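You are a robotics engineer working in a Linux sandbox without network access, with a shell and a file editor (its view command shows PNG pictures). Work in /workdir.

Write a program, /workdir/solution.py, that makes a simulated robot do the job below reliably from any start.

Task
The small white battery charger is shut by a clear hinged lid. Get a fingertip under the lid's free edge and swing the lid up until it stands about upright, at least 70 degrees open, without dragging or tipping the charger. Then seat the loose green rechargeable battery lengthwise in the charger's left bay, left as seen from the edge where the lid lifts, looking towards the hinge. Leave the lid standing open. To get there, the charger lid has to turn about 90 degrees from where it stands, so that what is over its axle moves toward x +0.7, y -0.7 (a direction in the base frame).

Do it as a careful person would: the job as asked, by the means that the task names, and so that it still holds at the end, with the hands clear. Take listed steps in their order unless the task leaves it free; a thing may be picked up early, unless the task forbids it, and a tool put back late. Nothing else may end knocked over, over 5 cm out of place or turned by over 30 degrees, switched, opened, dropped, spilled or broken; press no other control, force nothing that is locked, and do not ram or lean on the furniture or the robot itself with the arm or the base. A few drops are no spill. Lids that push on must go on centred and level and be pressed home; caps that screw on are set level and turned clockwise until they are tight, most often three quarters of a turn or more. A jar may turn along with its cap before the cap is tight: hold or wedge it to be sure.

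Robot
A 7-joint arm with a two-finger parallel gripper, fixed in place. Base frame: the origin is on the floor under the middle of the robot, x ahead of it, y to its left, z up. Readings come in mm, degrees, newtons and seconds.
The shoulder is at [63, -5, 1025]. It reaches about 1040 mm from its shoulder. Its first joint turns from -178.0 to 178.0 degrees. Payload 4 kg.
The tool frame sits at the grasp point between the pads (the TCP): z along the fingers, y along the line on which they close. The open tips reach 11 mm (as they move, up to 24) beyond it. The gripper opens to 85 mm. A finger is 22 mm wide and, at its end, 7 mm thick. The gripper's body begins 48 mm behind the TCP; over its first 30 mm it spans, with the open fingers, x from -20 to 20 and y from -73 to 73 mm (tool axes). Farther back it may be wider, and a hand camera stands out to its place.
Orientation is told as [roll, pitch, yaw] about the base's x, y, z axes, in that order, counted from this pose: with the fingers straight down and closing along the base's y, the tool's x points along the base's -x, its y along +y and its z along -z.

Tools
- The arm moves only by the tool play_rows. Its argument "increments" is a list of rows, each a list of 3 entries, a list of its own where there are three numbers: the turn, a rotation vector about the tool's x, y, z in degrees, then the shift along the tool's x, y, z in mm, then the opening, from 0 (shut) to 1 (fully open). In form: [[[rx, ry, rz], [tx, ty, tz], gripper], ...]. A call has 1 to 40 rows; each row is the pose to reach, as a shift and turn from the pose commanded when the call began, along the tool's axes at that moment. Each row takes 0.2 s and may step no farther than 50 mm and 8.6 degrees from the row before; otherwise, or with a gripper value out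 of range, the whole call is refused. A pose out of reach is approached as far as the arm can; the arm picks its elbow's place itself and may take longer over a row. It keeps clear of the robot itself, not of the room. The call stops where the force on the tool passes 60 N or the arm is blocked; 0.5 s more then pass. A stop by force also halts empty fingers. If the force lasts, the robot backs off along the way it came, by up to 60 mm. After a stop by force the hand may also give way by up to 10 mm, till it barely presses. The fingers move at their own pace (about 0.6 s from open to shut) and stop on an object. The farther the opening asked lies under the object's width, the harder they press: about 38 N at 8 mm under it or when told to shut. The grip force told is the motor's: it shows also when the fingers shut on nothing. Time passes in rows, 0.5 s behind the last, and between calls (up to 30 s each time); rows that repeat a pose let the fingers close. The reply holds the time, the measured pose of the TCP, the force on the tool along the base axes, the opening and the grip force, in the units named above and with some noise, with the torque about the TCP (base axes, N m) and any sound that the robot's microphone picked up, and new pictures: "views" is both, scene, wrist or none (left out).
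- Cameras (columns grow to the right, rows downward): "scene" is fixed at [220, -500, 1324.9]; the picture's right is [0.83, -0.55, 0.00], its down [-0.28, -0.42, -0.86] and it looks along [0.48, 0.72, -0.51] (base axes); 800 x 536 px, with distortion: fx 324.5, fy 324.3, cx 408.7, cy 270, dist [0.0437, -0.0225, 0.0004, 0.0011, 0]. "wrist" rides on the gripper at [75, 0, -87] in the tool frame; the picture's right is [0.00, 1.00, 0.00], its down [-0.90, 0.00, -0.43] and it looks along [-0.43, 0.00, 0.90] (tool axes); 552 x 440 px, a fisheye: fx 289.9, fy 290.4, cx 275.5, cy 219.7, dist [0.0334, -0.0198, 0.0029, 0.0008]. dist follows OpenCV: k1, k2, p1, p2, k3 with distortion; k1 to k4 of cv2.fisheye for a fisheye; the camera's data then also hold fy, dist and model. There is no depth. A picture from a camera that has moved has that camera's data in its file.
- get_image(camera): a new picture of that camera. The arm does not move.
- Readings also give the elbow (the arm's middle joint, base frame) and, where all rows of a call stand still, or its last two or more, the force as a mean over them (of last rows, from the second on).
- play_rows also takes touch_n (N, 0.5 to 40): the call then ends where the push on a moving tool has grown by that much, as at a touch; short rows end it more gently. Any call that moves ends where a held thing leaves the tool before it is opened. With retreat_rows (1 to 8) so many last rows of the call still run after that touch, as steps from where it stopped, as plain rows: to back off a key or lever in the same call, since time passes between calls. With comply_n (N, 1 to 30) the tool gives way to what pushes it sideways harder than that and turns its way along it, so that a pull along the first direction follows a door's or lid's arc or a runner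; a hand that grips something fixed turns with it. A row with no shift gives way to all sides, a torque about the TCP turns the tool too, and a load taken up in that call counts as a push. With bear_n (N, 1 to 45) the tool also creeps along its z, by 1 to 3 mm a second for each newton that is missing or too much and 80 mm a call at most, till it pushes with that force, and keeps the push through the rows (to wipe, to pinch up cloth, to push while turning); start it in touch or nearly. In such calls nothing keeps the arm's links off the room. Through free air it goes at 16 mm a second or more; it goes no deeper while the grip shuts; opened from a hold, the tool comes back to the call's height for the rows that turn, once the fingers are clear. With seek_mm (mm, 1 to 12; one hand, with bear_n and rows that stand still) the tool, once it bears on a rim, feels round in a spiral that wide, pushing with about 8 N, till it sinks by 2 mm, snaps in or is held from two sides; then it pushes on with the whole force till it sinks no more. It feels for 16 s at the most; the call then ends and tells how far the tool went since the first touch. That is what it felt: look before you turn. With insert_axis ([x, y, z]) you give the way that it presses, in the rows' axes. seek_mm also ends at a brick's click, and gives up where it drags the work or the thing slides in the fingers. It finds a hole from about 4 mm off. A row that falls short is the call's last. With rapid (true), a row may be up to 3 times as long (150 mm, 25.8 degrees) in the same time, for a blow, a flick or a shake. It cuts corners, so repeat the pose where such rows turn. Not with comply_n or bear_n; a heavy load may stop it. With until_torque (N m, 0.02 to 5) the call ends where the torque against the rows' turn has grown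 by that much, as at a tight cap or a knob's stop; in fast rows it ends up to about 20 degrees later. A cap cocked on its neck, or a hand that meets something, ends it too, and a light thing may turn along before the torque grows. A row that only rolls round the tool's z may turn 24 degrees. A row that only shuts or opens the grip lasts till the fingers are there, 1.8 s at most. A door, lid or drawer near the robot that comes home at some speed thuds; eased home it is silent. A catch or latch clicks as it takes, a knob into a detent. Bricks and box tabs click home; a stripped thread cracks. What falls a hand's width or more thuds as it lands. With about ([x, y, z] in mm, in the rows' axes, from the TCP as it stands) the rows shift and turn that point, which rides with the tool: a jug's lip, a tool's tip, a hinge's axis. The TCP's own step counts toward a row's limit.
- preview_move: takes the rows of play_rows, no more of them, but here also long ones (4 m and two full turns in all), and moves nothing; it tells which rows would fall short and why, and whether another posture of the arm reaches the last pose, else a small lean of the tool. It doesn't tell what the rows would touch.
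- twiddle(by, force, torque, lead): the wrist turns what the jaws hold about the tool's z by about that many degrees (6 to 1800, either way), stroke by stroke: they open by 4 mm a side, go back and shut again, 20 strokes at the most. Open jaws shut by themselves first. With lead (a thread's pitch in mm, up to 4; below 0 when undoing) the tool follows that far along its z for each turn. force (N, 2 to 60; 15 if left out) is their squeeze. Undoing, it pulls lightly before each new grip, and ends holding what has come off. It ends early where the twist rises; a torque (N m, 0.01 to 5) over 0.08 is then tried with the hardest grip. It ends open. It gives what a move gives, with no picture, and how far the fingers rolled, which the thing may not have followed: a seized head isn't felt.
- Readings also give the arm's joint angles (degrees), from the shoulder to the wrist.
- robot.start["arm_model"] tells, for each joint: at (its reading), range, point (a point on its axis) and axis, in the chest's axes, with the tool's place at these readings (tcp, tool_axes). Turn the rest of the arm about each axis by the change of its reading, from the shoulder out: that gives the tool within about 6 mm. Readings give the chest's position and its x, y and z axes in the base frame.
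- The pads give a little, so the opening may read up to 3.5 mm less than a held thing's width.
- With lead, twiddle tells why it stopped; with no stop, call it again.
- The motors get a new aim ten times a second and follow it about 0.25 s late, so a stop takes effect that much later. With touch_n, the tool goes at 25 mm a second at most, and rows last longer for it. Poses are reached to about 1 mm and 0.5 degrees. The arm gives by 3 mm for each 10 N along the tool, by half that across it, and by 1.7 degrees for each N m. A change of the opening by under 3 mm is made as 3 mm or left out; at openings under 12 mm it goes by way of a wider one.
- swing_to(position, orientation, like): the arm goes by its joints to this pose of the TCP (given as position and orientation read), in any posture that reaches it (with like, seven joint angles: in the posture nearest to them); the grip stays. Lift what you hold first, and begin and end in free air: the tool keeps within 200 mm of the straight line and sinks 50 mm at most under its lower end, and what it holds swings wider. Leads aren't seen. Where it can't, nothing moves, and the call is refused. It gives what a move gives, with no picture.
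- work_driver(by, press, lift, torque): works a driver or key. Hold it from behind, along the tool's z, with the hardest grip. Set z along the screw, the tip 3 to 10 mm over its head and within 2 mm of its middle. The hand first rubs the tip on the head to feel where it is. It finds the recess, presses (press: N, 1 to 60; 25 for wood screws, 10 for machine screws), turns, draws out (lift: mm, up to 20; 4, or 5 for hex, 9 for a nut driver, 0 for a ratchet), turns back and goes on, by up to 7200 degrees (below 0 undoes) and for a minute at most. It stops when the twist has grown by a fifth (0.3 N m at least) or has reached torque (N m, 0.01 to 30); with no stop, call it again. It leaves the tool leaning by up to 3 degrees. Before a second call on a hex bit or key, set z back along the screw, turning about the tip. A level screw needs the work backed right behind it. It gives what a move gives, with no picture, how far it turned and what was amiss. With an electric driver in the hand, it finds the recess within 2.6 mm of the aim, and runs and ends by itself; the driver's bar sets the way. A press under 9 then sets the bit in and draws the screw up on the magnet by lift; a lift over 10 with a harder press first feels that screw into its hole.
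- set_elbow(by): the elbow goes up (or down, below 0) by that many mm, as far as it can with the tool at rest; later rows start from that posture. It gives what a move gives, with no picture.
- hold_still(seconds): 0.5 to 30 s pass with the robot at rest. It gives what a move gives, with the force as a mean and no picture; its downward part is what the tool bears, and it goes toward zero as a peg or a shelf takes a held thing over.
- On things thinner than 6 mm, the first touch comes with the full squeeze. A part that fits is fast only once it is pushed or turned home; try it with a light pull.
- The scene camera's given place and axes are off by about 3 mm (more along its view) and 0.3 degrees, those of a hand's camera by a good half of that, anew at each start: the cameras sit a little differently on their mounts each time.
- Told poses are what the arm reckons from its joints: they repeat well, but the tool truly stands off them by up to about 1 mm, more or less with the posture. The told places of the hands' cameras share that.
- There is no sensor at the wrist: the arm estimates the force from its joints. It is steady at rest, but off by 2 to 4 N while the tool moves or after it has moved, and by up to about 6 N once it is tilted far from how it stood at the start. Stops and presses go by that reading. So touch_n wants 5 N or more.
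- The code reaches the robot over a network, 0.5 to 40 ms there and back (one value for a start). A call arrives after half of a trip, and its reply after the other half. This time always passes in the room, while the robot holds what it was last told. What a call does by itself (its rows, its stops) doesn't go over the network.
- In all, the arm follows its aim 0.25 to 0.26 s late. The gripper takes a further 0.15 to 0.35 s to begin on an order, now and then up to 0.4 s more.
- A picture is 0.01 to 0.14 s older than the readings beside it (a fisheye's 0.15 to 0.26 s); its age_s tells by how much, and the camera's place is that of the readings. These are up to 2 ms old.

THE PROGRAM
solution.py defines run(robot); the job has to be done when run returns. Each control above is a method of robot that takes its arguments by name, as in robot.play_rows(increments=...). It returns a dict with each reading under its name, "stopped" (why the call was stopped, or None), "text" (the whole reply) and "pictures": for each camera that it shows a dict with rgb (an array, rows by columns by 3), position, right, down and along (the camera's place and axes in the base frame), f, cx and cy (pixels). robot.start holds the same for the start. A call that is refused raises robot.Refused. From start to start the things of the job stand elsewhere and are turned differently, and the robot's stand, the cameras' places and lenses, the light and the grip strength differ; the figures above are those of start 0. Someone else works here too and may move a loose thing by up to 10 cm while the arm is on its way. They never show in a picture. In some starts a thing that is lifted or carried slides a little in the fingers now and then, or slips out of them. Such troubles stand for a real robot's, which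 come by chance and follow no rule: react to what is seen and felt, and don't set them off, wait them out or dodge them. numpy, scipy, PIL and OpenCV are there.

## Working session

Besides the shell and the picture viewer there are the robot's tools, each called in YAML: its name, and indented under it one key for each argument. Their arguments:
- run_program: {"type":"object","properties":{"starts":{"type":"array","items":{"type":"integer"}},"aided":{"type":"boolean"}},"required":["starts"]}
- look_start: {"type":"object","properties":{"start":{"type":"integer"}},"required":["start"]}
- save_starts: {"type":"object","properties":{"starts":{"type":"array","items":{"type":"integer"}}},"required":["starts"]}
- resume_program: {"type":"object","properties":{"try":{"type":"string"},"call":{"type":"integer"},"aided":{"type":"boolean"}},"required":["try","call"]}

Start 0 reads:
time_s: 0.0
position: [363.7, 255.3, 994.3]
orientation: [0.0, 0.0, 0.0]
contact_force: [0.0, 0.0, 0.0]
ft_torque: [0.0, 0.0, 0.0]
width: 85.2
gripper_force: 0.0
joint angles: [29.8, 15.7, -12.9, 98.5, 3.8, 66.2, 136.2]
elbow: [160.8, 50.9, 1430.1]
chest position: [-0.1, 0.1, 1024.8]
chest axes: [[1.0, 0.0002, 0.0], [-0.0002, 1.0, 0.0], [0.0, 0.0, 1.0]]
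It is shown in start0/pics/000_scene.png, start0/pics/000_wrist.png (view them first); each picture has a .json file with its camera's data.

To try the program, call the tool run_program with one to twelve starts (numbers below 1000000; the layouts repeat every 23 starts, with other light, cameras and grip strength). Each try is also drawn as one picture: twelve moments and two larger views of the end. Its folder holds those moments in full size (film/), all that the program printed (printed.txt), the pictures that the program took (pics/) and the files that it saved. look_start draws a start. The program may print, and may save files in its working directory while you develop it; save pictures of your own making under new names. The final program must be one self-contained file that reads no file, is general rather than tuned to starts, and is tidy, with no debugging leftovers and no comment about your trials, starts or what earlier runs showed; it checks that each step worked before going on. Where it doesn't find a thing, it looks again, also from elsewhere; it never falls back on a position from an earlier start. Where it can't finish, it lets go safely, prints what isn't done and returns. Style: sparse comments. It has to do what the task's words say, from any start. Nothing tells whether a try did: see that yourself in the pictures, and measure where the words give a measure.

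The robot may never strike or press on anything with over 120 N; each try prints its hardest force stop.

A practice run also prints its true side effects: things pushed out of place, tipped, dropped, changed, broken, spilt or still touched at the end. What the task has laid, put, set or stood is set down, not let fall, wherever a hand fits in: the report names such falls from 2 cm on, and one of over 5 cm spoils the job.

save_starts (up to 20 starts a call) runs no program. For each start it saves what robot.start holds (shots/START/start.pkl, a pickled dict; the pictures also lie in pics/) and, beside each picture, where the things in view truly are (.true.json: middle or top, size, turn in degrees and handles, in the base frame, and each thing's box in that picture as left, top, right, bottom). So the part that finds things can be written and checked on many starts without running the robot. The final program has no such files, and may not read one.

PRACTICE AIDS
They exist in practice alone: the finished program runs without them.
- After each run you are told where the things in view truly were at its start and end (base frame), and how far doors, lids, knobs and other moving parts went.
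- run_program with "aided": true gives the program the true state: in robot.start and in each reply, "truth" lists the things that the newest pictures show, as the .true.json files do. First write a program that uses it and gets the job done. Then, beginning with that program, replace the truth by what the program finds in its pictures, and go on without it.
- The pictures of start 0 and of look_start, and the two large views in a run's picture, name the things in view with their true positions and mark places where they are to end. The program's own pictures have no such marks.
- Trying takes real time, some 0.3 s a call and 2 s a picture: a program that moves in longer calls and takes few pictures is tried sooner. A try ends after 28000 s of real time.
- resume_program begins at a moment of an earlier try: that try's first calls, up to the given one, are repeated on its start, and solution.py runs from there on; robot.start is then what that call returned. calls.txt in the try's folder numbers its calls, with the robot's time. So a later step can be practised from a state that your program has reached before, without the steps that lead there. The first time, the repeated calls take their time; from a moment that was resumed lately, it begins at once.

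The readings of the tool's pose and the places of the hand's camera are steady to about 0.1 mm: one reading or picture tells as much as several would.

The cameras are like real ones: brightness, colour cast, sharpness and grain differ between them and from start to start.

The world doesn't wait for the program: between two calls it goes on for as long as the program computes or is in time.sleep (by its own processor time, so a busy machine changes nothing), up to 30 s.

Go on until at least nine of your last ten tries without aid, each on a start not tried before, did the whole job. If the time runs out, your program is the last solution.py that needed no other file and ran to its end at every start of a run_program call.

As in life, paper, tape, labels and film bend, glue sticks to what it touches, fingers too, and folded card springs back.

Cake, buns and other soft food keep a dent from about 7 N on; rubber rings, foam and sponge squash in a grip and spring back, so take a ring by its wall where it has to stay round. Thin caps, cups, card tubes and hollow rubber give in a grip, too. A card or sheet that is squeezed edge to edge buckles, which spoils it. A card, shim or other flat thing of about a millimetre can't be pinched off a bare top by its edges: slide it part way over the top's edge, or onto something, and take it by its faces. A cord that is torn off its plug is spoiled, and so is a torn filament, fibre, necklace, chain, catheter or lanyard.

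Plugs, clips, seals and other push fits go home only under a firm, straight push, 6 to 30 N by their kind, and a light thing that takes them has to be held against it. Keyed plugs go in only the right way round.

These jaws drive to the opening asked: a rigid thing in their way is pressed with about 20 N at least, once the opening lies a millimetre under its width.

```bash
cd /workdir; ls -laR . | head -50; cat start0/pics/*.json; nproc; free -g; python3 -V; python3 -c "import cv2, scipy, numpy; print(cv2.__version__, scipy.__version__, numpy.__version__)"; pip list 2>/dev/null
```

```text
.:
total 16
drwxr-xr-x  4 agent agent 4096 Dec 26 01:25 .
drwxr-xr-x 22 root  root  4096 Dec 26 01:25 ..
drwxr-xr-x  2 agent agent 4096 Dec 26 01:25 pics
drwxr-xr-x  3 agent agent 4096 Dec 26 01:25 start0

./pics:
total 8
drwxr-xr-x 2 agent agent 4096 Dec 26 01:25 .
drwxr-xr-x 4 agent agent 4096 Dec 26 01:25 ..

./start0:
total 12
drwxr-xr-x 3 agent agent 4096 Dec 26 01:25 .
drwxr-xr-x 4 agent agent 4096 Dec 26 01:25 ..
drwxr-xr-x 2 agent agent 4096 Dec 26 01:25 pics

./start0/pics:
total 892
drwxr-xr-x 2 agent agent   4096 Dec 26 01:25 .
drwxr-xr-x 3 agent agent   4096 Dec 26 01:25 ..
-rw-r--r-- 1 agent agent    275 Jan  1  1970 000_scene.json
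-rw-r--r-- 1 agent agent 532845 Jan  1  1970 000_scene.png
-rw-r--r-- 1 agent agent    267 Jan  1  1970 000_wrist.json
-rw-r--r-- 1 agent agent 359718 Jan  1  1970 000_wrist.png
{"position": [220.0, -500.0, 1324.9], "right": [0.8328, -0.5536, 0.0], "down": [-0.2815, -0.4235, -0.8611], "along": [0.4767, 0.7171, -0.5085], "f": 324.5, "cx": 408.7, "cy": 270.0, "fy": 324.3, "dist": [0.0437, -0.0225, 0.0004, 0.0011, 0], "model": "radial", "age_s": 0.095}{"position": [289.4, 255.7, 1080.9], "right": [-0.0, 1.0, 0.0014], "down": [0.9027, -0.0006, 0.4301], "along": [0.4301, 0.0012, -0.9027], "f": 289.9, "cx": 275.5, "cy": 219.7, "fy": 290.4, "dist": [0.0334, -0.0198, 0.0029, 0.0008], "model": "fisheye", "age_s": 0.198}2
               total        used        free      shared  buff/cache   available
Mem:               3           0           3           0           0           3
Swap:              0           0           0
Python 3.13.15
4.12.0 1.16.1 2.3.5
```

View /workdir/start0/pics/000_scene.png

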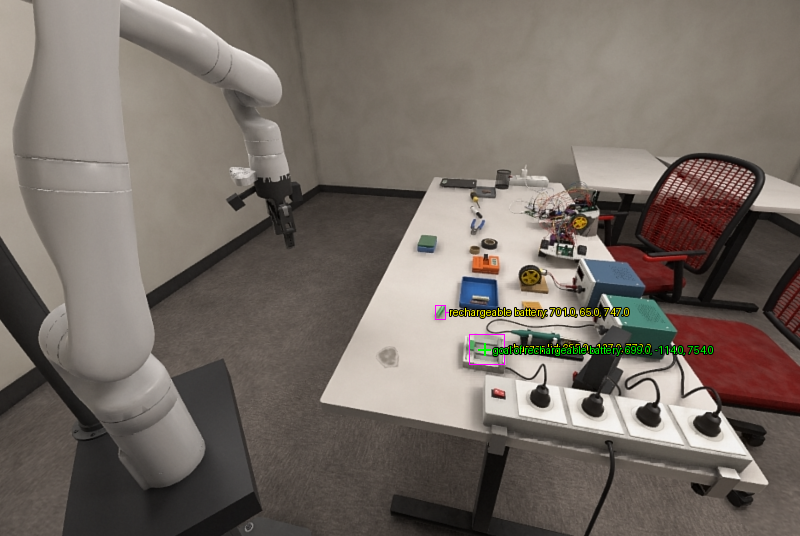

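View /workdir/start0/pics/000_wrist.png

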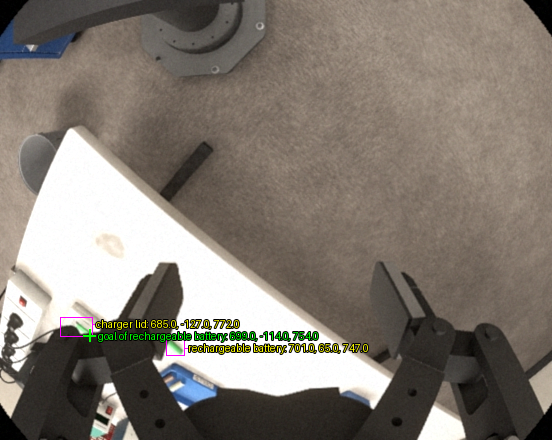

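save_starts:
  starts: [0,1,2,3,4,5,6,7,8,9,10,11]

```text
shots/0: start.pkl, pics/000_scene.true.json, pics/000_wrist.true.json
shots/1: start.pkl, pics/000_scene.true.json, pics/000_wrist.true.json
shots/2: start.pkl, pics/000_scene.true.json, pics/000_wrist.true.json
shots/3: start.pkl, pics/000_scene.true.json, pics/000_wrist.true.json
shots/4: start.pkl, pics/000_scene.true.json, pics/000_wrist.true.json
shots/5: start.pkl, pics/000_scene.true.json, pics/000_wrist.true.json
shots/6: start.pkl, pics/000_scene.true.json, pics/000_wrist.true.json
shots/7: start.pkl, pics/000_scene.true.json, pics/000_wrist.true.json
shots/8: start.pkl, pics/000_scene.true.json, pics/000_wrist.true.json
shots/9: start.pkl, pics/000_scene.true.json, pics/000_wrist.true.json
shots/10: start.pkl, pics/000_scene.true.json, pics/000_wrist.true.json
shots/11: start.pkl, pics/000_scene.true.json, pics/000_wrist.true.json
```

look_start:
  start: 1

```text
time_s: 0.0
position: [363.5, 241.1, 1064.7]
orientation: [-0.1, 0.0, 0.0]
contact_force: [0.0, 0.0, 0.0]
ft_torque: [0.0, 0.0, 0.0]
width: 85.2
gripper_force: 0.1
joint angles: [24.1, 11.9, -17.7, 90.2, 3.7, 78.5, 137.9]
elbow: [140.1, 30.1, 1437.2]
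chest position: [-0.0, 0.1, 1024.9]
chest axes: [[1.0, 0.0002, 0.0], [-0.0002, 1.0, 0.0], [0.0, 0.0, 1.0]]
pictures: runs/002_start1/pics/000_scene.png, runs/002_start1/pics/000_wrist.png
```

```bash
cd /workdir; cat shots/0/pics/000_scene.true.json; echo; cat shots/0/pics/000_wrist.true.json; echo; python3 -c "
import pickle
d=pickle.load(open('shots/0/start.pkl','rb'))
for k,v in d.items():
    if k=='pictures':
        for c,p in v.items():
            print(c,{a:(b if a!='rgb' else b.shape) for a,b in p.items()})
    else: print(k,v)
"; ls shots/0/pics
```

```text
{"time_s": 0.0, "things": [{"name": "charger lid", "centre": [685.0, -127.0, 772.0], "handles": [[659.0, -100.0, 773.0]], "moves": "turns", "axis": [0.71, 0.71, 0.0], "pivot": [711.0, -153.0, 771.0], "now": -0.0, "shut_open": [0.0, 105.0], "box": [469, 334, 504, 364]}, {"name": "rechargeable battery", "centre": [701.0, 65.0, 747.0], "size": [50.0, 14.0, 14.0], "yaw": 30.0, "tilt": 0, "foot_top_z": [740.0, 754.0], "box": [435, 305, 445, 319]}, {"name": "first charger bay", "top": [699.0, -114.0, 754.0], "size": [19.0, 55.0], "yaw": -135.0}]}
{"time_s": 0.0, "things": [{"name": "charger lid", "centre": [685.0, -127.0, 772.0], "handles": [[659.0, -100.0, 773.0]], "moves": "turns", "axis": [0.71, 0.71, 0.0], "pivot": [711.0, -153.0, 771.0], "now": -0.0, "shut_open": [0.0, 105.0], "box": [60, 317, 92, 336]}, {"name": "rechargeable battery", "centre": [701.0, 65.0, 747.0], "size": [50.0, 14.0, 14.0], "yaw": 30.0, "tilt": 0, "foot_top_z": [740.0, 754.0], "box": [166, 337, 184, 355]}, {"name": "first charger bay", "top": [699.0, -114.0, 754.0], "size": [19.0, 55.0], "yaw": -135.0}]}
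stopped None
text time_s: 0.0
position: [363.7, 255.3, 994.3]
orientation: [0.0, 0.0, 0.0]
contact_force: [0.0, 0.0, 0.0]
ft_torque: [0.0, 0.0, 0.0]
width: 85.2
gripper_force: 0.0
joint angles: [29.8, 15.7, -12.9, 98.5, 3.8, 66.2, 136.2]
elbow: [160.8, 50.9, 1430.1]
chest position: [-0.1, 0.1, 1024.8]
chest axes: [[1.0, 0.0002, 0.0], [-0.0002, 1.0, 0.0], [0.0, 0.0, 1.0]]
time_s 0.0
position [363.7, 255.3, 994.3]
orientation [0.0, 0.0, 0.0]
contact_force [0.0, 0.0, 0.0]
ft_torque [0.0, 0.0, 0.0]
width 85.2
gripper_force 0.0
joint angles [29.8, 15.7, -12.9, 98.5, 3.8, 66.2, 136.2]
elbow [160.8, 50.9, 1430.1]
chest position [-0.1, 0.1, 1024.8]
chest axes [[1.0, 0.0002, 0.0], [-0.0002, 1.0, 0.0], [0.0, 0.0, 1.0]]
scene {'position': array([ 220. , -500. , 1324.9]), 'right': array([ 0.8328, -0.5536,  0.    ]), 'down': array([-0.2815, -0.4235, -0.8611]), 'along': array([ 0.4767,  0.7171, -0.5085]), 'f': 324.5, 'cx': 408.7, 'cy': 270.0, 'fy': 324.3, 'dist': array([ 0.0437, -0.0225,  0.0004,  0.0011,  0.    ]), 'model': 'radial', 'age_s': 0.095, 'rgb': (536, 800, 3)}
wrist {'position': array([ 289.4,  255.7, 1080.9]), 'right': array([-0.    ,  1.    ,  0.0014]), 'down': array([ 9.027e-01, -6.000e-04,  4.301e-01]), 'along': array([ 0.4301,  0.0012, -0.9027]), 'f': 289.9, 'cx': 275.5, 'cy': 219.7, 'fy': 290.4, 'dist': array([ 0.0334, -0.0198,  0.0029,  0.0008]), 'model': 'fisheye', 'age_s': 0.198, 'rgb': (440, 552, 3)}
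arm_model {'at': [29.76, 15.73, -12.91, 98.45, 3.76, 66.23, 136.23], 'range': [[-175.0, 175.0], [-126.0, 126.0], [-175.0, 175.0], [2.0, 145.0], [-175.0, 175.0], [-117.0, 117.0], [-175.0, 175.0]], 'point': [[60.0, 0.0, -128.4], [62.7, -4.7, 0.0], [115.3, 18.1, 202.5], [160.6, 51.1, 405.4], [294.2, 187.7, 321.8], [364.1, 254.9, 279.1], [363.9, 255.1, 111.7]], 'axis': [[0.0, 0.0, 1.0], [-0.4963, 0.8682, 0.0], [-0.2354, -0.1346, -0.9625], [-0.6705, 0.7394, 0.0606], [-0.6613, -0.6327, 0.4029], [-0.6911, 0.7228, 0.0006], [0.0003, -0.0006, 1.0]], 'slides': [False, False, False, False, False, False, False], 'tcp': [363.9, 255.2, -30.4], 'tool_axes': [[-1.0, 0.0009, 0.0003], [0.0009, 1.0, 0.0006], [-0.0003, 0.0006, -1.0]]}
000_scene.json
000_scene.png
000_scene.true.json
000_wrist.json
000_wrist.png
000_wrist.true.json
```

View /workdir/runs/002_start1/pics/000_scene.png

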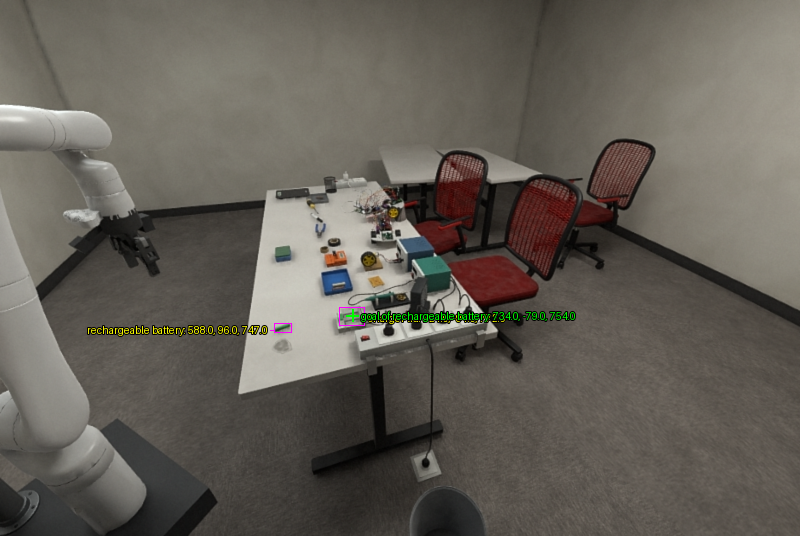

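save_starts:
  starts: [12,13,14,15,16,17,18,19,20,21,22]

```text
shots/12: start.pkl, pics/000_scene.true.json, pics/000_wrist.true.json
shots/13: start.pkl, pics/000_scene.true.json, pics/000_wrist.true.json
shots/14: start.pkl, pics/000_scene.true.json, pics/000_wrist.true.json
shots/15: start.pkl, pics/000_scene.true.json, pics/000_wrist.true.json
shots/16: start.pkl, pics/000_scene.true.json, pics/000_wrist.true.json
shots/17: start.pkl, pics/000_scene.true.json, pics/000_wrist.true.json
shots/18: start.pkl, pics/000_scene.true.json, pics/000_wrist.true.json
shots/19: start.pkl, pics/000_scene.true.json, pics/000_wrist.true.json
shots/20: start.pkl, pics/000_scene.true.json, pics/000_wrist.true.json
shots/21: start.pkl, pics/000_scene.true.json, pics/000_wrist.true.json
shots/22: start.pkl, pics/000_scene.true.json, pics/000_wrist.true.json
```

```bash
cd /workdir; cat > tab.py <<'E'
import json,pickle,numpy as np
for s in range(23):
    d=pickle.load(open(f'shots/{s}/start.pkl','rb'))
    t=json.load(open(f'shots/{s}/pics/000_scene.true.json'))['things']
    T={x['name']:x for x in t}
    l=T.get('charger lid');b=T.get('rechargeable battery');y=T.get('first charger bay')
    sc=d['pictures']['scene']
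    print(s,'tcp',d['position'],d['orientation'],'cam',sc['position'],sc['f'],sc['rgb'].shape,d['pictures']['wrist']['f'],d['pictures']['wrist']['rgb'].shape, d['arm_model']['point'][1],d['chest position'])
    print('    ',l and (l['centre'],l['handles'],l['pivot'],l['axis'],l['now'],l['box']),b and (b['centre'],b['size'],b['yaw'],b['box']),y and (y['top'],y['size'],y['yaw']), [k for k in T if k not in('charger lid','rechargeable battery','first charger bay')])
E
python3 tab.py
python3 - <<'E'
import cv2,numpy as np,json
ims=[]
for s in range(23):
    im=cv2.imread(f'/workdir/shots/{s}/pics/000_scene.png')
    im=cv2.resize(im,(400,268)); cv2.putText(im,str(s),(5,20),0,0.7,(0,255,255),2)
    ims.append(im)
ims.append(ims[0]*0)
cv2.imwrite('/workdir/m_scene.png',np.vstack([np.hstack(ims[i*4:i*4+4]) for i in range(6)]))
E
```

```text
0 tcp [363.7, 255.3, 994.3] [0.0, 0.0, 0.0] cam [ 220.  -500.  1324.9] 324.5 (536, 800, 3) 289.9 (440, 552, 3) [62.7, -4.7, 0.0] [-0.1, 0.1, 1024.8]
     ([685.0, -127.0, 772.0], [[659.0, -100.0, 773.0]], [711.0, -153.0, 771.0], [0.71, 0.71, 0.0], -0.0, [469, 334, 504, 364]) ([701.0, 65.0, 747.0], [50.0, 14.0, 14.0], 30.0, [435, 305, 445, 319]) ([699.0, -114.0, 754.0], [19.0, 55.0], -135.0) []
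1 tcp [363.5, 241.1, 1064.7] [-0.1, 0.0, 0.0] cam [  50.  -650.  1484.9] 320.6 (536, 800, 3) 289.9 (440, 552, 3) [62.2, -4.9, 0.0] [-0.0, 0.1, 1024.9]
     ([721.0, -91.0, 772.0], [[694.0, -65.0, 773.0]], [747.0, -117.0, 771.0], [0.71, 0.71, 0.0], -0.0, [339, 307, 364, 325]) ([588.0, 96.0, 747.0], [50.0, 14.0, 14.0], -29.0, [274, 323, 291, 332]) ([734.0, -79.0, 754.0], [19.0, 55.0], -135.0) []
2 tcp [368.3, -275.2, 1015.2] [0.0, 0.0, 0.0] cam [ 220.  -650.  1324.9] 407.4 (536, 800, 3) 289.9 (440, 552, 3) [56.9, -4.4, 0.0] [0.2, 0.0, 1024.8]
     ([721.0, -91.0, 772.0], [[694.0, -65.0, 773.0]], [747.0, -117.0, 771.0], [0.71, 0.71, 0.0], -0.0, [510, 150, 551, 182]) ([737.0, 45.0, 747.0], [50.0, 14.0, 14.0], 43.0, [496, 130, 508, 146]) ([734.0, -79.0, 754.0], [19.0, 55.0], -135.0) ['long socket rail switch', 'charger plug', 'charger cord', 'fan plug']
3 tcp [444.0, 313.2, 1056.9] [0.0, 0.0, 0.0] cam [ 220.  -650.  1324.9] 380.7 (536, 800, 3) 289.9 (440, 552, 3) [63.2, -4.3, 0.0] [-0.1, -0.0, 1024.7]
     ([615.0, -127.0, 772.0], [[588.0, -100.0, 773.0]], [641.0, -153.0, 771.0], [0.71, 0.71, 0.0], -0.0, [305, 308, 342, 338]) ([602.0, 38.0, 747.0], [50.0, 14.0, 14.0], 142.0, [262, 301, 285, 310]) ([628.0, -114.0, 754.0], [19.0, 55.0], -135.0) []
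4 tcp [406.2, 141.0, 1037.2] [0.1, 0.0, 0.0] cam [  50.  -650.  1484.9] 364.0 (536, 800, 3) 289.9 (440, 552, 3) [58.2, -5.0, 0.0] [0.0, 0.0, 1024.8]
     ([650.0, -162.0, 772.0], [[624.0, -136.0, 773.0]], [676.0, -188.0, 771.0], [0.71, 0.71, 0.0], -0.0, [472, 241, 501, 265]) ([518.0, 5.0, 747.0], [50.0, 14.0, 14.0], -49.0, [405, 239, 423, 247]) ([663.0, -150.0, 754.0], [19.0, 55.0], -135.0) []
5 tcp [499.6, 310.6, 984.6] [0.0, 0.0, 0.0] cam [ 220.  -500.  1484.8] 341.3 (536, 800, 3) 289.9 (440, 552, 3) [62.6, -4.7, 0.0] [0.0, -0.2, 1024.7]
     ([685.0, -127.0, 772.0], [[659.0, -100.0, 773.0]], [711.0, -153.0, 771.0], [0.71, 0.71, 0.0], -0.0, [357, 428, 394, 464]) ([701.0, 4.0, 747.0], [50.0, 14.0, 14.0], -105.0, [330, 417, 345, 433]) ([699.0, -114.0, 754.0], [19.0, 55.0], -135.0) []
6 tcp [434.7, 99.4, 1077.5] [0.0, 0.0, 0.0] cam [ 220.  -650.  1484.9] 321.6 (536, 800, 3) 289.9 (440, 552, 3) [57.0, -4.5, 0.0] [-0.0, -0.0, 1024.8]
     ([685.0, -127.0, 772.0], [[659.0, -100.0, 773.0]], [711.0, -153.0, 771.0], [0.71, 0.71, 0.0], -0.0, [536, 299, 570, 326]) ([564.0, 59.0, 747.0], [50.0, 14.0, 14.0], 28.0, [480, 271, 494, 280]) ([699.0, -114.0, 754.0], [19.0, 55.0], -135.0) []
7 tcp [451.2, -88.0, 1073.2] [0.0, 0.0, 0.0] cam [ 400.   650.  1324.9] 377.5 (536, 800, 3) 289.9 (440, 552, 3) [60.2, -5.4, 0.0] [0.0, -0.0, 1024.8]
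     ([685.0, -127.0, 772.0], [[659.0, -100.0, 773.0]], [711.0, -153.0, 771.0], [0.71, 0.71, 0.0], -0.0, [489, 346, 533, 366]) ([583.0, 57.0, 747.0], [50.0, 14.0, 14.0], 64.0, [508, 421, 532, 437]) ([699.0, -114.0, 754.0], [19.0, 55.0], -135.0) ['long socket rail switch', 'battery charger', 'charger plug', 'charger cord']
8 tcp [354.6, -292.2, 1076.0] [0.1, -0.1, 0.0] cam [ 400.   500.  1324.9] 321.4 (536, 800, 3) 289.9 (440, 552, 3) [56.3, -3.9, 0.0] [0.1, 0.1, 1024.8]
     ([650.0, -162.0, 772.0], [[624.0, -136.0, 773.0]], [676.0, -188.0, 771.0], [0.71, 0.71, 0.0], -0.0, [492, 300, 532, 320]) ([512.0, 50.0, 747.0], [50.0, 14.0, 14.0], -111.0, [509, 391, 533, 408]) ([663.0, -150.0, 754.0], [19.0, 55.0], -135.0) ['long socket rail switch', 'charger plug', 'charger cord', 'fan plug']
9 tcp [540.8, 56.1, 982.4] [0.0, -0.1, 0.1] cam [  50.  -500.  1324.8] 323.3 (536, 800, 3) 289.9 (440, 552, 3) [57.8, -4.9, 0.0] [-0.1, 0.1, 1024.8]
     ([721.0, -91.0, 772.0], [[694.0, -65.0, 773.0]], [747.0, -117.0, 771.0], [0.71, 0.71, 0.0], -0.0, [709, 287, 759, 328]) ([699.0, 21.0, 747.0], [50.0, 14.0, 14.0], -126.0, [679, 265, 689, 282]) ([734.0, -79.0, 754.0], [19.0, 55.0], -135.0) ['battery charger', 'long socket rail switch', 'charger cord', 'alkaline battery', 'charger plug', 'blue battery tray', 'soldering iron', 'iron cord']
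10 tcp [482.6, 249.0, 1042.2] [0.0, 0.0, 0.0] cam [  50.   650.  1324.9] 395.6 (536, 800, 3) 289.9 (440, 552, 3) [61.4, -5.2, 0.0] [0.1, -0.1, 1024.8]
     ([721.0, -91.0, 772.0], [[694.0, -65.0, 773.0]], [747.0, -117.0, 771.0], [0.71, 0.71, 0.0], -0.0, [150, 381, 196, 407]) ([681.0, 94.0, 747.0], [50.0, 14.0, 14.0], 37.0, [109, 454, 141, 471]) ([734.0, -79.0, 754.0], [19.0, 55.0], -135.0) []
11 tcp [321.8, -328.6, 1033.8] [0.0, 0.0, 0.1] cam [ 220.   650.  1324.9] 380.1 (536, 800, 3) 289.9 (440, 552, 3) [55.8, -3.4, 0.0] [-0.0, 0.1, 1024.8]
     ([685.0, -56.0, 772.0], [[659.0, -30.0, 773.0]], [711.0, -82.0, 771.0], [0.71, 0.71, 0.0], -0.0, [452, 313, 489, 330]) ([694.0, 141.0, 747.0], [50.0, 14.0, 14.0], -120.0, [405, 358, 427, 368]) ([699.0, -44.0, 754.0], [19.0, 55.0], -135.0) ['long socket rail switch', 'charger plug']
12 tcp [478.3, 258.2, 1030.9] [0.0, 0.0, 0.0] cam [ 220.  -500.  1484.8] 395.6 (536, 800, 3) 289.9 (440, 552, 3) [61.6, -5.1, 0.0] [-0.0, 0.1, 1024.8]
     ([685.0, -127.0, 772.0], [[659.0, -100.0, 773.0]], [711.0, -153.0, 771.0], [0.71, 0.71, 0.0], -0.0, [335, 386, 375, 425]) ([577.0, 103.0, 747.0], [50.0, 14.0, 14.0], -33.0, [229, 402, 253, 417]) ([699.0, -114.0, 754.0], [19.0, 55.0], -135.0) []
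13 tcp [403.8, 153.0, 1078.9] [0.0, -0.1, 0.0] cam [ 220.  -499.9 1484.7] 321.8 (536, 800, 3) 289.9 (440, 552, 3) [58.2, -5.1, 0.0] [0.1, 0.0, 1024.8]
     ([650.0, -91.0, 772.0], [[624.0, -65.0, 773.0]], [676.0, -117.0, 771.0], [0.71, 0.71, 0.0], -0.0, [636, 348, 690, 391]) ([558.0, 159.0, 747.0], [50.0, 14.0, 14.0], -104.0, [610, 264, 622, 280]) ([663.0, -79.0, 754.0], [19.0, 55.0], -135.0) []
14 tcp [449.4, 97.2, 1085.4] [0.0, 0.0, 0.0] cam [  50.  -650.  1484.9] 345.1 (536, 800, 3) 289.9 (440, 552, 3) [57.5, -4.8, 0.0] [-0.1, -0.2, 1024.7]
     ([685.0, -56.0, 772.0], [[659.0, -30.0, 773.0]], [711.0, -82.0, 771.0], [0.71, 0.71, 0.0], -0.0, [587, 472, 623, 510]) ([612.0, 230.0, 747.0], [50.0, 14.0, 14.0], -111.0, [512, 419, 519, 433]) ([699.0, -44.0, 754.0], [19.0, 55.0], -135.0) ['long socket rail switch', 'battery charger']
15 tcp [352.9, 280.3, 1073.4] [0.1, 0.1, 0.0] cam [ 220.  -650.  1484.9] 351.3 (536, 800, 3) 289.9 (440, 552, 3) [63.3, -4.3, 0.0] [0.1, -0.1, 1024.7]
     ([685.0, -127.0, 772.0], [[659.0, -100.0, 773.0]], [711.0, -153.0, 771.0], [0.71, 0.71, 0.0], -0.0, [555, 384, 594, 424]) ([689.0, 126.0, 747.0], [50.0, 14.0, 14.0], 80.0, [525, 332, 534, 347]) ([699.0, -114.0, 754.0], [19.0, 55.0], -135.0) []
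16 tcp [507.6, 98.9, 1035.4] [0.0, -0.1, 0.0] cam [  50.   650.  1324.9] 395.0 (536, 800, 3) 289.9 (440, 552, 3) [58.5, -5.2, 0.0] [-0.1, -0.2, 1024.7]
     ([685.0, -56.0, 772.0], [[659.0, -30.0, 773.0]], [711.0, -82.0, 771.0], [0.71, 0.71, 0.0], -0.0, [642, 232, 690, 259]) ([616.0, 114.0, 747.0], [50.0, 14.0, 14.0], -118.0, [596, 276, 623, 287]) ([699.0, -44.0, 754.0], [19.0, 55.0], -135.0) ['battery charger', 'long socket rail switch', 'charger cord', 'alkaline battery', 'charger plug']
17 tcp [452.7, -300.7, 1042.0] [0.0, 0.0, 0.0] cam [  50.   650.  1484.9] 382.8 (536, 800, 3) 289.9 (440, 552, 3) [57.9, -5.0, 0.0] [0.0, 0.1, 1024.6]
     ([650.0, -91.0, 772.0], [[624.0, -65.0, 773.0]], [676.0, -117.0, 771.0], [0.71, 0.71, 0.0], -0.0, [374, 364, 405, 382]) ([536.0, 154.0, 747.0], [50.0, 14.0, 14.0], -161.0, [353, 447, 374, 458]) ([663.0, -79.0, 754.0], [19.0, 55.0], -135.0) ['long socket rail switch', 'charger plug', 'charger cord', 'fan plug', 'fan cord', 'station plug', 'battery charger', 'fan rotor', 'fume fan']
18 tcp [410.9, -265.6, 1086.0] [-0.1, -0.1, 0.0] cam [ 220.   650.  1484.9] 325.8 (536, 800, 3) 289.9 (440, 552, 3) [58.3, -5.1, 0.0] [0.0, 0.0, 1024.7]
     ([650.0, -162.0, 772.0], [[624.0, -136.0, 773.0]], [676.0, -188.0, 771.0], [0.71, 0.71, 0.0], -0.0, [428, 215, 456, 231]) ([532.0, 29.0, 747.0], [50.0, 14.0, 14.0], 35.0, [434, 273, 451, 278]) ([663.0, -150.0, 754.0], [19.0, 55.0], -135.0) ['long socket rail switch', 'charger plug', 'charger cord', 'fan plug', 'battery charger', 'fan cord']
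19 tcp [481.7, -160.8, 994.4] [0.0, 0.1, 0.2] cam [ 220.  -650.  1484.8] 362.6 (536, 800, 3) 289.9 (440, 552, 3) [60.7, -5.3, 0.0] [0.1, 0.1, 1024.7]
     ([721.0, -91.0, 772.0], [[694.0, -65.0, 773.0]], [747.0, -117.0, 771.0], [0.71, 0.71, 0.0], -0.0, [612, 263, 655, 297]) ([761.0, 51.0, 747.0], [50.0, 14.0, 14.0], -174.0, [617, 239, 638, 244]) ([734.0, -79.0, 754.0], [19.0, 55.0], -135.0) ['long socket rail switch', 'charger plug', 'charger cord', 'battery charger', 'fan plug', 'fan cord', 'fan switch', 'soldering iron', 'fume fan']
20 tcp [386.9, -254.6, 993.2] [0.0, 0.0, 0.0] cam [  50.   500.  1484.9] 341.4 (536, 800, 3) 289.9 (440, 552, 3) [57.7, -4.9, 0.0] [-0.0, -0.1, 1025.0]
     ([721.0, -91.0, 772.0], [[694.0, -65.0, 773.0]], [747.0, -117.0, 771.0], [0.71, 0.71, 0.0], -0.0, [358, 354, 386, 371]) ([578.0, 195.0, 747.0], [50.0, 14.0, 14.0], 90.0, [317, 447, 336, 466]) ([734.0, -79.0, 754.0], [19.0, 55.0], -135.0) ['long socket rail switch', 'charger plug', 'charger cord', 'fan plug', 'battery charger']
21 tcp [438.4, 138.1, 1067.9] [0.0, 0.0, 0.0] cam [ 400.  -650.  1324.9] 374.6 (536, 800, 3) 289.9 (440, 552, 3) [57.9, -5.0, 0.0] [0.1, 0.1, 1024.8]
     ([685.0, -127.0, 772.0], [[659.0, -100.0, 773.0]], [711.0, -153.0, 771.0], [0.71, 0.71, 0.0], -0.0, [630, 445, 702, 502]) ([651.0, -18.0, 747.0], [50.0, 14.0, 14.0], 156.0, [606, 415, 637, 435]) ([699.0, -114.0, 754.0], [19.0, 55.0], -135.0) []
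22 tcp [533.7, -69.3, 1042.5] [0.0, 0.0, -0.1] cam [ 220.   650.  1484.9] 355.1 (536, 800, 3) 289.9 (440, 552, 3) [61.2, -5.2, 0.0] [-0.0, -0.1, 1024.7]
     ([615.0, -127.0, 772.0], [[588.0, -100.0, 773.0]], [641.0, -153.0, 771.0], [0.71, 0.71, 0.0], -0.0, [165, 260, 209, 288]) ([457.0, 110.0, 747.0], [50.0, 14.0, 14.0], -151.0, [240, 331, 262, 347]) ([628.0, -114.0, 754.0], [19.0, 55.0], -135.0) ['battery charger', 'long socket rail switch', 'charger cord', 'charger plug', 'soldering iron', 'alkaline battery', 'iron cord', 'fan plug', 'iron rest', 'fan rotor', 'fan cord', 'fan switch']
```

View /workdir/m_scene.png

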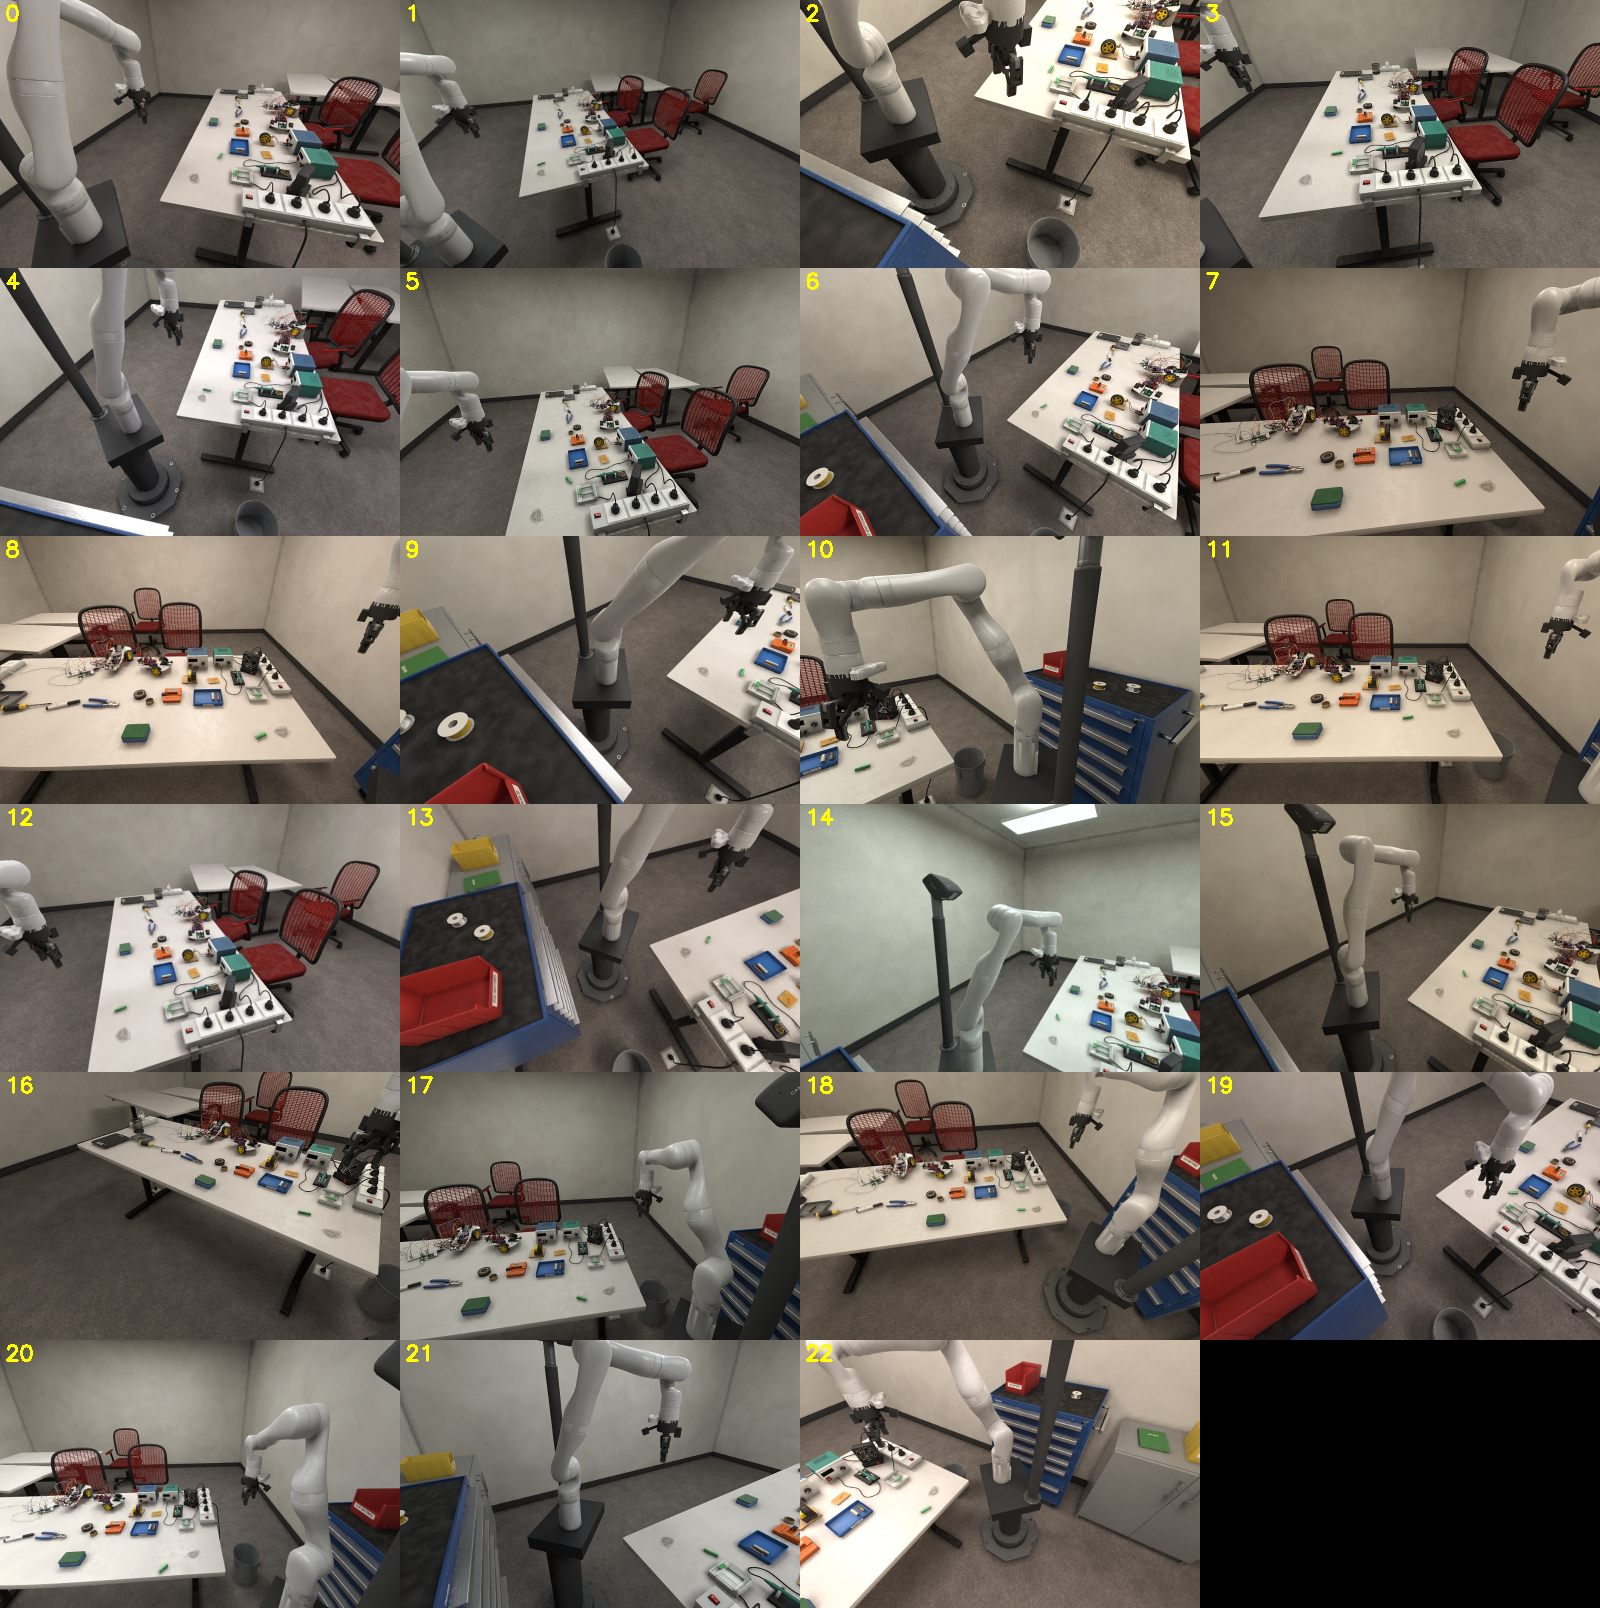

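```bash
cd /workdir; python3 - <<'E'
import json
for s in (22,9,19,17):
    print(s)
    for f in ('scene',):
        for x in json.load(open(f'shots/{s}/pics/000_{f}.true.json'))['things']: print('  ',x)
import cv2,numpy as np
ims=[]
for s in (21,13,9,5,12,7):
    im=cv2.imread(f'/workdir/shots/{s}/pics/000_scene.png')
    t=json.load(open(f'shots/{s}/pics/000_scene.true.json'))['things'][0]['box']
    for x in json.load(open(f'shots/{s}/pics/000_scene.true.json'))['things']:
        if x['name']=='charger lid': t=x['box']
    cx,cy=(t[0]+t[2])//2,(t[1]+t[3])//2
    im=cv2.copyMakeBorder(im,80,80,80,80,0)
    ims.append(cv2.resize(im[cy+80-60:cy+80+60,cx+80-60:cx+80+60],(480,480),interpolation=cv2.INTER_CUBIC))
cv2.imwrite('m.png',np.vstack([np.hstack(ims[:3]),np.hstack(ims[3:])]))
E
```

```text
22
   {'name': 'charger lid', 'centre': [615.0, -127.0, 772.0], 'handles': [[588.0, -100.0, 773.0]], 'moves': 'turns', 'axis': [0.71, 0.71, 0.0], 'pivot': [641.0, -153.0, 771.0], 'now': -0.0, 'shut_open': [0.0, 105.0], 'box': [165, 260, 209, 288]}
   {'name': 'rechargeable battery', 'centre': [457.0, 110.0, 747.0], 'size': [50.0, 14.0, 14.0], 'yaw': -151.0, 'tilt': 0, 'foot_top_z': [740.0, 754.0], 'box': [240, 331, 262, 347]}
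   {'name': 'first charger bay', 'top': [628.0, -114.0, 754.0], 'size': [19.0, 55.0], 'yaw': -135.0}
   {'name': 'battery charger', 'centre': [612.0, -124.0, 754.0], 'size': [88.0, 94.0, 29.0], 'yaw': -135.0, 'tilt': 0, 'foot_top_z': [740.0, 769.0], 'box': [164, 258, 220, 299]}
   {'name': 'long socket rail switch', 'centre': [535.0, -238.0, 784.0], 'handles': [[535.0, -238.0, 787.0]], 'moves': 'turns', 'axis': [0.71, 0.71, 0.0], 'pivot': [535.0, -237.0, 782.0], 'now': 12.0, 'shut_open': [-12.0, 12.0], 'box': [219, 235, 226, 240]}
   {'name': 'charger cord', 'centre': [623.0, -245.0, 793.0], 'corners': [[587.0, -292.0, 832.0], [634.0, -190.0, 746.0], [624.0, -178.0, 748.0], [587.0, -292.0, 832.0]], 'top_z': 848.0, 'box': [182, 213, 199, 262]}
   {'name': 'charger plug', 'centre': [588.0, -291.0, 791.0], 'size': [36.0, 35.0, 52.0], 'yaw': -135.0, 'tilt': 0, 'foot_top_z': [765.0, 817.0], 'box': [196, 217, 211, 233]}
   {'name': 'soldering iron', 'centre': [771.0, -190.0, 776.0], 'size': [159.0, 16.0, 16.0], 'yaw': -45.0, 'tilt': 1, 'foot_top_z': [768.0, 784.0], 'box': [111, 256, 152, 281]}
   {'name': 'alkaline battery', 'centre': [743.0, 29.0, 751.0], 'size': [50.0, 14.0, 14.0], 'yaw': -45.0, 'tilt': 0, 'foot_top_z': [744.0, 758.0], 'box': [114, 330, 133, 345]}
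   {'name': 'iron cord', 'centre': [784.0, -112.0, 748.0], 'corners': [[915.0, -213.0, 762.0], [915.0, -213.0, 762.0], [708.0, -47.0, 742.0], [687.0, -101.0, 764.0]], 'top_z': 776.0, 'box': [72, 273, 162, 316]}
   {'name': 'alkaline battery', 'centre': [766.0, 44.0, 751.0], 'size': [50.0, 14.0, 14.0], 'yaw': -45.0, 'tilt': 0, 'foot_top_z': [744.0, 758.0], 'box': [100, 338, 120, 352]}
   {'name': 'fan plug', 'centre': [653.0, -356.0, 791.0], 'size': [36.0, 35.0, 52.0], 'yaw': -135.0, 'tilt': 0, 'foot_top_z': [765.0, 817.0], 'box': [175, 207, 190, 222]}
   {'name': 'iron rest', 'centre': [772.0, -192.0, 761.0], 'size': [64.0, 137.0, 43.0], 'yaw': -135.0, 'tilt': 0, 'foot_top_z': [740.0, 783.0], 'box': [107, 257, 161, 292]}
   {'name': 'fan rotor', 'centre': [761.0, -310.0, 820.0], 'moves': 'turns', 'axis': [0.17, -0.98, 0.0], 'pivot': [761.0, -314.0, 820.0], 'now': -0.0, 'shut_open': [0.0, 360.0], 'box': [114, 215, 152, 237]}
   {'name': 'fan cord', 'centre': [703.0, -357.0, 811.0], 'corners': [[738.0, -365.0, 768.0], [737.0, -350.0, 754.0], [652.0, -357.0, 832.0], [652.0, -357.0, 832.0]], 'top_z': 850.0, 'box': [154, 201, 178, 218]}
   {'name': 'fan switch', 'centre': [727.0, -283.0, 755.0], 'handles': [[727.0, -281.0, 755.0]], 'moves': 'turns', 'axis': [0.98, 0.17, 0.0], 'pivot': [728.0, -286.0, 756.0], 'now': -12.0, 'shut_open': [-12.0, 12.0], 'box': [153, 242, 161, 249]}
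9
   {'name': 'charger lid', 'centre': [721.0, -91.0, 772.0], 'handles': [[694.0, -65.0, 773.0]], 'moves': 'turns', 'axis': [0.71, 0.71, 0.0], 'pivot': [747.0, -117.0, 771.0], 'now': -0.0, 'shut_open': [0.0, 105.0], 'box': [709, 287, 759, 328]}
   {'name': 'rechargeable battery', 'centre': [699.0, 21.0, 747.0], 'size': [50.0, 14.0, 14.0], 'yaw': -126.0, 'tilt': 0, 'foot_top_z': [740.0, 754.0], 'box': [679, 265, 689, 282]}
   {'name': 'first charger bay', 'top': [734.0, -79.0, 754.0], 'size': [19.0, 55.0], 'yaw': -135.0}
   {'name': 'battery charger', 'centre': [718.0, -88.0, 754.0], 'size': [88.0, 94.0, 29.0], 'yaw': -135.0, 'tilt': 0, 'foot_top_z': [740.0, 769.0], 'box': [691, 284, 761, 338]}
   {'name': 'long socket rail switch', 'centre': [641.0, -203.0, 784.0], 'handles': [[641.0, -203.0, 787.0]], 'moves': 'turns', 'axis': [0.71, 0.71, 0.0], 'pivot': [641.0, -202.0, 782.0], 'now': 12.0, 'shut_open': [-12.0, 12.0], 'box': [729, 345, 743, 357]}
   {'name': 'charger cord', 'centre': [729.0, -210.0, 793.0], 'corners': [[693.0, -257.0, 832.0], [740.0, -155.0, 746.0], [730.0, -143.0, 748.0], [693.0, -257.0, 832.0]], 'top_z': 848.0, 'box': [748, 333, 823, 369]}
   {'name': 'alkaline battery', 'centre': [849.0, 65.0, 751.0], 'size': [50.0, 14.0, 14.0], 'yaw': -45.0, 'tilt': 0, 'foot_top_z': [744.0, 758.0], 'box': [725, 252, 751, 264]}
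   {'name': 'charger plug', 'centre': [694.0, -256.0, 791.0], 'size': [36.0, 35.0, 52.0], 'yaw': -135.0, 'tilt': 0, 'foot_top_z': [765.0, 817.0], 'box': [775, 363, 810, 389]}
   {'name': 'alkaline battery', 'centre': [873.0, 79.0, 751.0], 'size': [50.0, 14.0, 14.0], 'yaw': -45.0, 'tilt': 0, 'foot_top_z': [744.0, 758.0], 'box': [729, 248, 756, 261]}
   {'name': 'blue battery tray', 'centre': [887.0, 103.0, 751.0], 'size': [150.0, 110.0, 22.0], 'yaw': -135.0, 'tilt': 0, 'foot_top_z': [740.0, 762.0], 'box': [707, 222, 777, 276]}
   {'name': 'soldering iron', 'centre': [877.0, -155.0, 776.0], 'size': [159.0, 16.0, 16.0], 'yaw': -45.0, 'tilt': 1, 'foot_top_z': [768.0, 784.0], 'box': [775, 301, 839, 339]}
   {'name': 'iron cord', 'centre': [890.0, -76.0, 748.0], 'corners': [[1021.0, -178.0, 762.0], [1021.0, -178.0, 762.0], [814.0, -11.0, 742.0], [793.0, -66.0, 764.0]], 'top_z': 776.0, 'box': [737, 283, 839, 321]}
19
   {'name': 'charger lid', 'centre': [721.0, -91.0, 772.0], 'handles': [[694.0, -65.0, 773.0]], 'moves': 'turns', 'axis': [0.71, 0.71, 0.0], 'pivot': [747.0, -117.0, 771.0], 'now': -0.0, 'shut_open': [0.0, 105.0], 'box': [612, 263, 655, 297]}
   {'name': 'rechargeable battery', 'centre': [761.0, 51.0, 747.0], 'size': [50.0, 14.0, 14.0], 'yaw': -174.0, 'tilt': 0, 'foot_top_z': [740.0, 754.0], 'box': [617, 239, 638, 244]}
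   {'name': 'first charger bay', 'top': [734.0, -79.0, 754.0], 'size': [19.0, 55.0], 'yaw': -135.0}
   {'name': 'long socket rail switch', 'centre': [641.0, -203.0, 784.0], 'handles': [[641.0, -203.0, 787.0]], 'moves': 'turns', 'axis': [0.71, 0.71, 0.0], 'pivot': [641.0, -202.0, 782.0], 'now': 12.0, 'shut_open': [-12.0, 12.0], 'box': [607, 308, 618, 318]}
   {'name': 'charger plug', 'centre': [694.0, -256.0, 791.0], 'size': [36.0, 35.0, 52.0], 'yaw': -135.0, 'tilt': 0, 'foot_top_z': [765.0, 817.0], 'box': [636, 325, 659, 344]}
   {'name': 'charger cord', 'centre': [729.0, -210.0, 793.0], 'corners': [[693.0, -257.0, 832.0], [740.0, -155.0, 746.0], [730.0, -143.0, 748.0], [693.0, -257.0, 832.0]], 'top_z': 848.0, 'box': [638, 302, 671, 328]}
   {'name': 'battery charger', 'centre': [718.0, -88.0, 754.0], 'size': [88.0, 94.0, 29.0], 'yaw': -135.0, 'tilt': 0, 'foot_top_z': [740.0, 769.0], 'box': [597, 259, 657, 306]}
   {'name': 'fan plug', 'centre': [759.0, -321.0, 791.0], 'size': [36.0, 35.0, 52.0], 'yaw': -135.0, 'tilt': 0, 'foot_top_z': [765.0, 817.0], 'box': [681, 357, 706, 377]}
   {'name': 'fan cord', 'centre': [809.0, -321.0, 811.0], 'corners': [[844.0, -330.0, 768.0], [843.0, -315.0, 754.0], [758.0, -321.0, 832.0], [758.0, -321.0, 832.0]], 'top_z': 850.0, 'box': [702, 351, 737, 379]}
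   {'name': 'fan switch', 'centre': [833.0, -248.0, 755.0], 'handles': [[833.0, -245.0, 755.0]], 'moves': 'turns', 'axis': [0.98, 0.17, 0.0], 'pivot': [834.0, -251.0, 756.0], 'now': -12.0, 'shut_open': [-12.0, 12.0], 'box': [700, 339, 710, 344]}
   {'name': 'soldering iron', 'centre': [877.0, -155.0, 776.0], 'size': [159.0, 16.0, 16.0], 'yaw': -45.0, 'tilt': 1, 'foot_top_z': [768.0, 784.0], 'box': [670, 277, 749, 325]}
   {'name': 'fume fan', 'centre': [867.0, -278.0, 805.0], 'size': [100.0, 64.0, 130.0], 'yaw': -170.0, 'tilt': 0, 'foot_top_z': [740.0, 870.0], 'box': [692, 322, 799, 375]}
17
   {'name': 'charger lid', 'centre': [650.0, -91.0, 772.0], 'handles': [[624.0, -65.0, 773.0]], 'moves': 'turns', 'axis': [0.71, 0.71, 0.0], 'pivot': [676.0, -117.0, 771.0], 'now': -0.0, 'shut_open': [0.0, 105.0], 'box': [374, 364, 405, 382]}
   {'name': 'rechargeable battery', 'centre': [536.0, 154.0, 747.0], 'size': [50.0, 14.0, 14.0], 'yaw': -161.0, 'tilt': 0, 'foot_top_z': [740.0, 754.0], 'box': [353, 447, 374, 458]}
   {'name': 'first charger bay', 'top': [663.0, -79.0, 754.0], 'size': [19.0, 55.0], 'yaw': -135.0}
   {'name': 'long socket rail switch', 'centre': [570.0, -203.0, 784.0], 'handles': [[571.0, -203.0, 787.0]], 'moves': 'turns', 'axis': [0.71, 0.71, 0.0], 'pivot': [570.0, -202.0, 782.0], 'now': 12.0, 'shut_open': [-12.0, 12.0]}
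   {'name': 'charger plug', 'centre': [624.0, -256.0, 791.0], 'size': [36.0, 35.0, 52.0], 'yaw': -135.0, 'tilt': 0, 'foot_top_z': [765.0, 817.0], 'box': [422, 335, 433, 350]}
   {'name': 'charger cord', 'centre': [658.0, -210.0, 793.0], 'corners': [[622.0, -257.0, 832.0], [669.0, -155.0, 746.0], [659.0, -143.0, 748.0], [622.0, -257.0, 832.0]], 'top_z': 848.0, 'box': [401, 330, 428, 363]}
   {'name': 'fan plug', 'centre': [689.0, -321.0, 791.0], 'size': [36.0, 35.0, 52.0], 'yaw': -135.0, 'tilt': 0, 'foot_top_z': [765.0, 817.0], 'box': [417, 322, 428, 335]}
   {'name': 'fan cord', 'centre': [738.0, -321.0, 811.0], 'corners': [[773.0, -330.0, 768.0], [772.0, -315.0, 754.0], [688.0, -321.0, 832.0], [688.0, -321.0, 832.0]], 'top_z': 850.0, 'box': [405, 314, 423, 326]}
   {'name': 'station plug', 'centre': [754.0, -386.0, 791.0], 'size': [36.0, 35.0, 52.0], 'yaw': -135.0, 'tilt': 0, 'foot_top_z': [765.0, 817.0], 'box': [413, 309, 422, 322]}
   {'name': 'battery charger', 'centre': [647.0, -88.0, 754.0], 'size': [88.0, 94.0, 29.0], 'yaw': -135.0, 'tilt': 0, 'foot_top_z': [740.0, 769.0], 'box': [374, 363, 407, 394]}
   {'name': 'fan rotor', 'centre': [796.0, -275.0, 820.0], 'moves': 'turns', 'axis': [0.17, -0.98, 0.0], 'pivot': [796.0, -278.0, 820.0], 'now': -0.0, 'shut_open': [0.0, 360.0], 'box': [378, 310, 399, 331]}
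   {'name': 'fume fan', 'centre': [796.0, -278.0, 805.0], 'size': [100.0, 64.0, 130.0], 'yaw': -170.0, 'tilt': 0, 'foot_top_z': [740.0, 870.0], 'box': [374, 302, 406, 346]}
```

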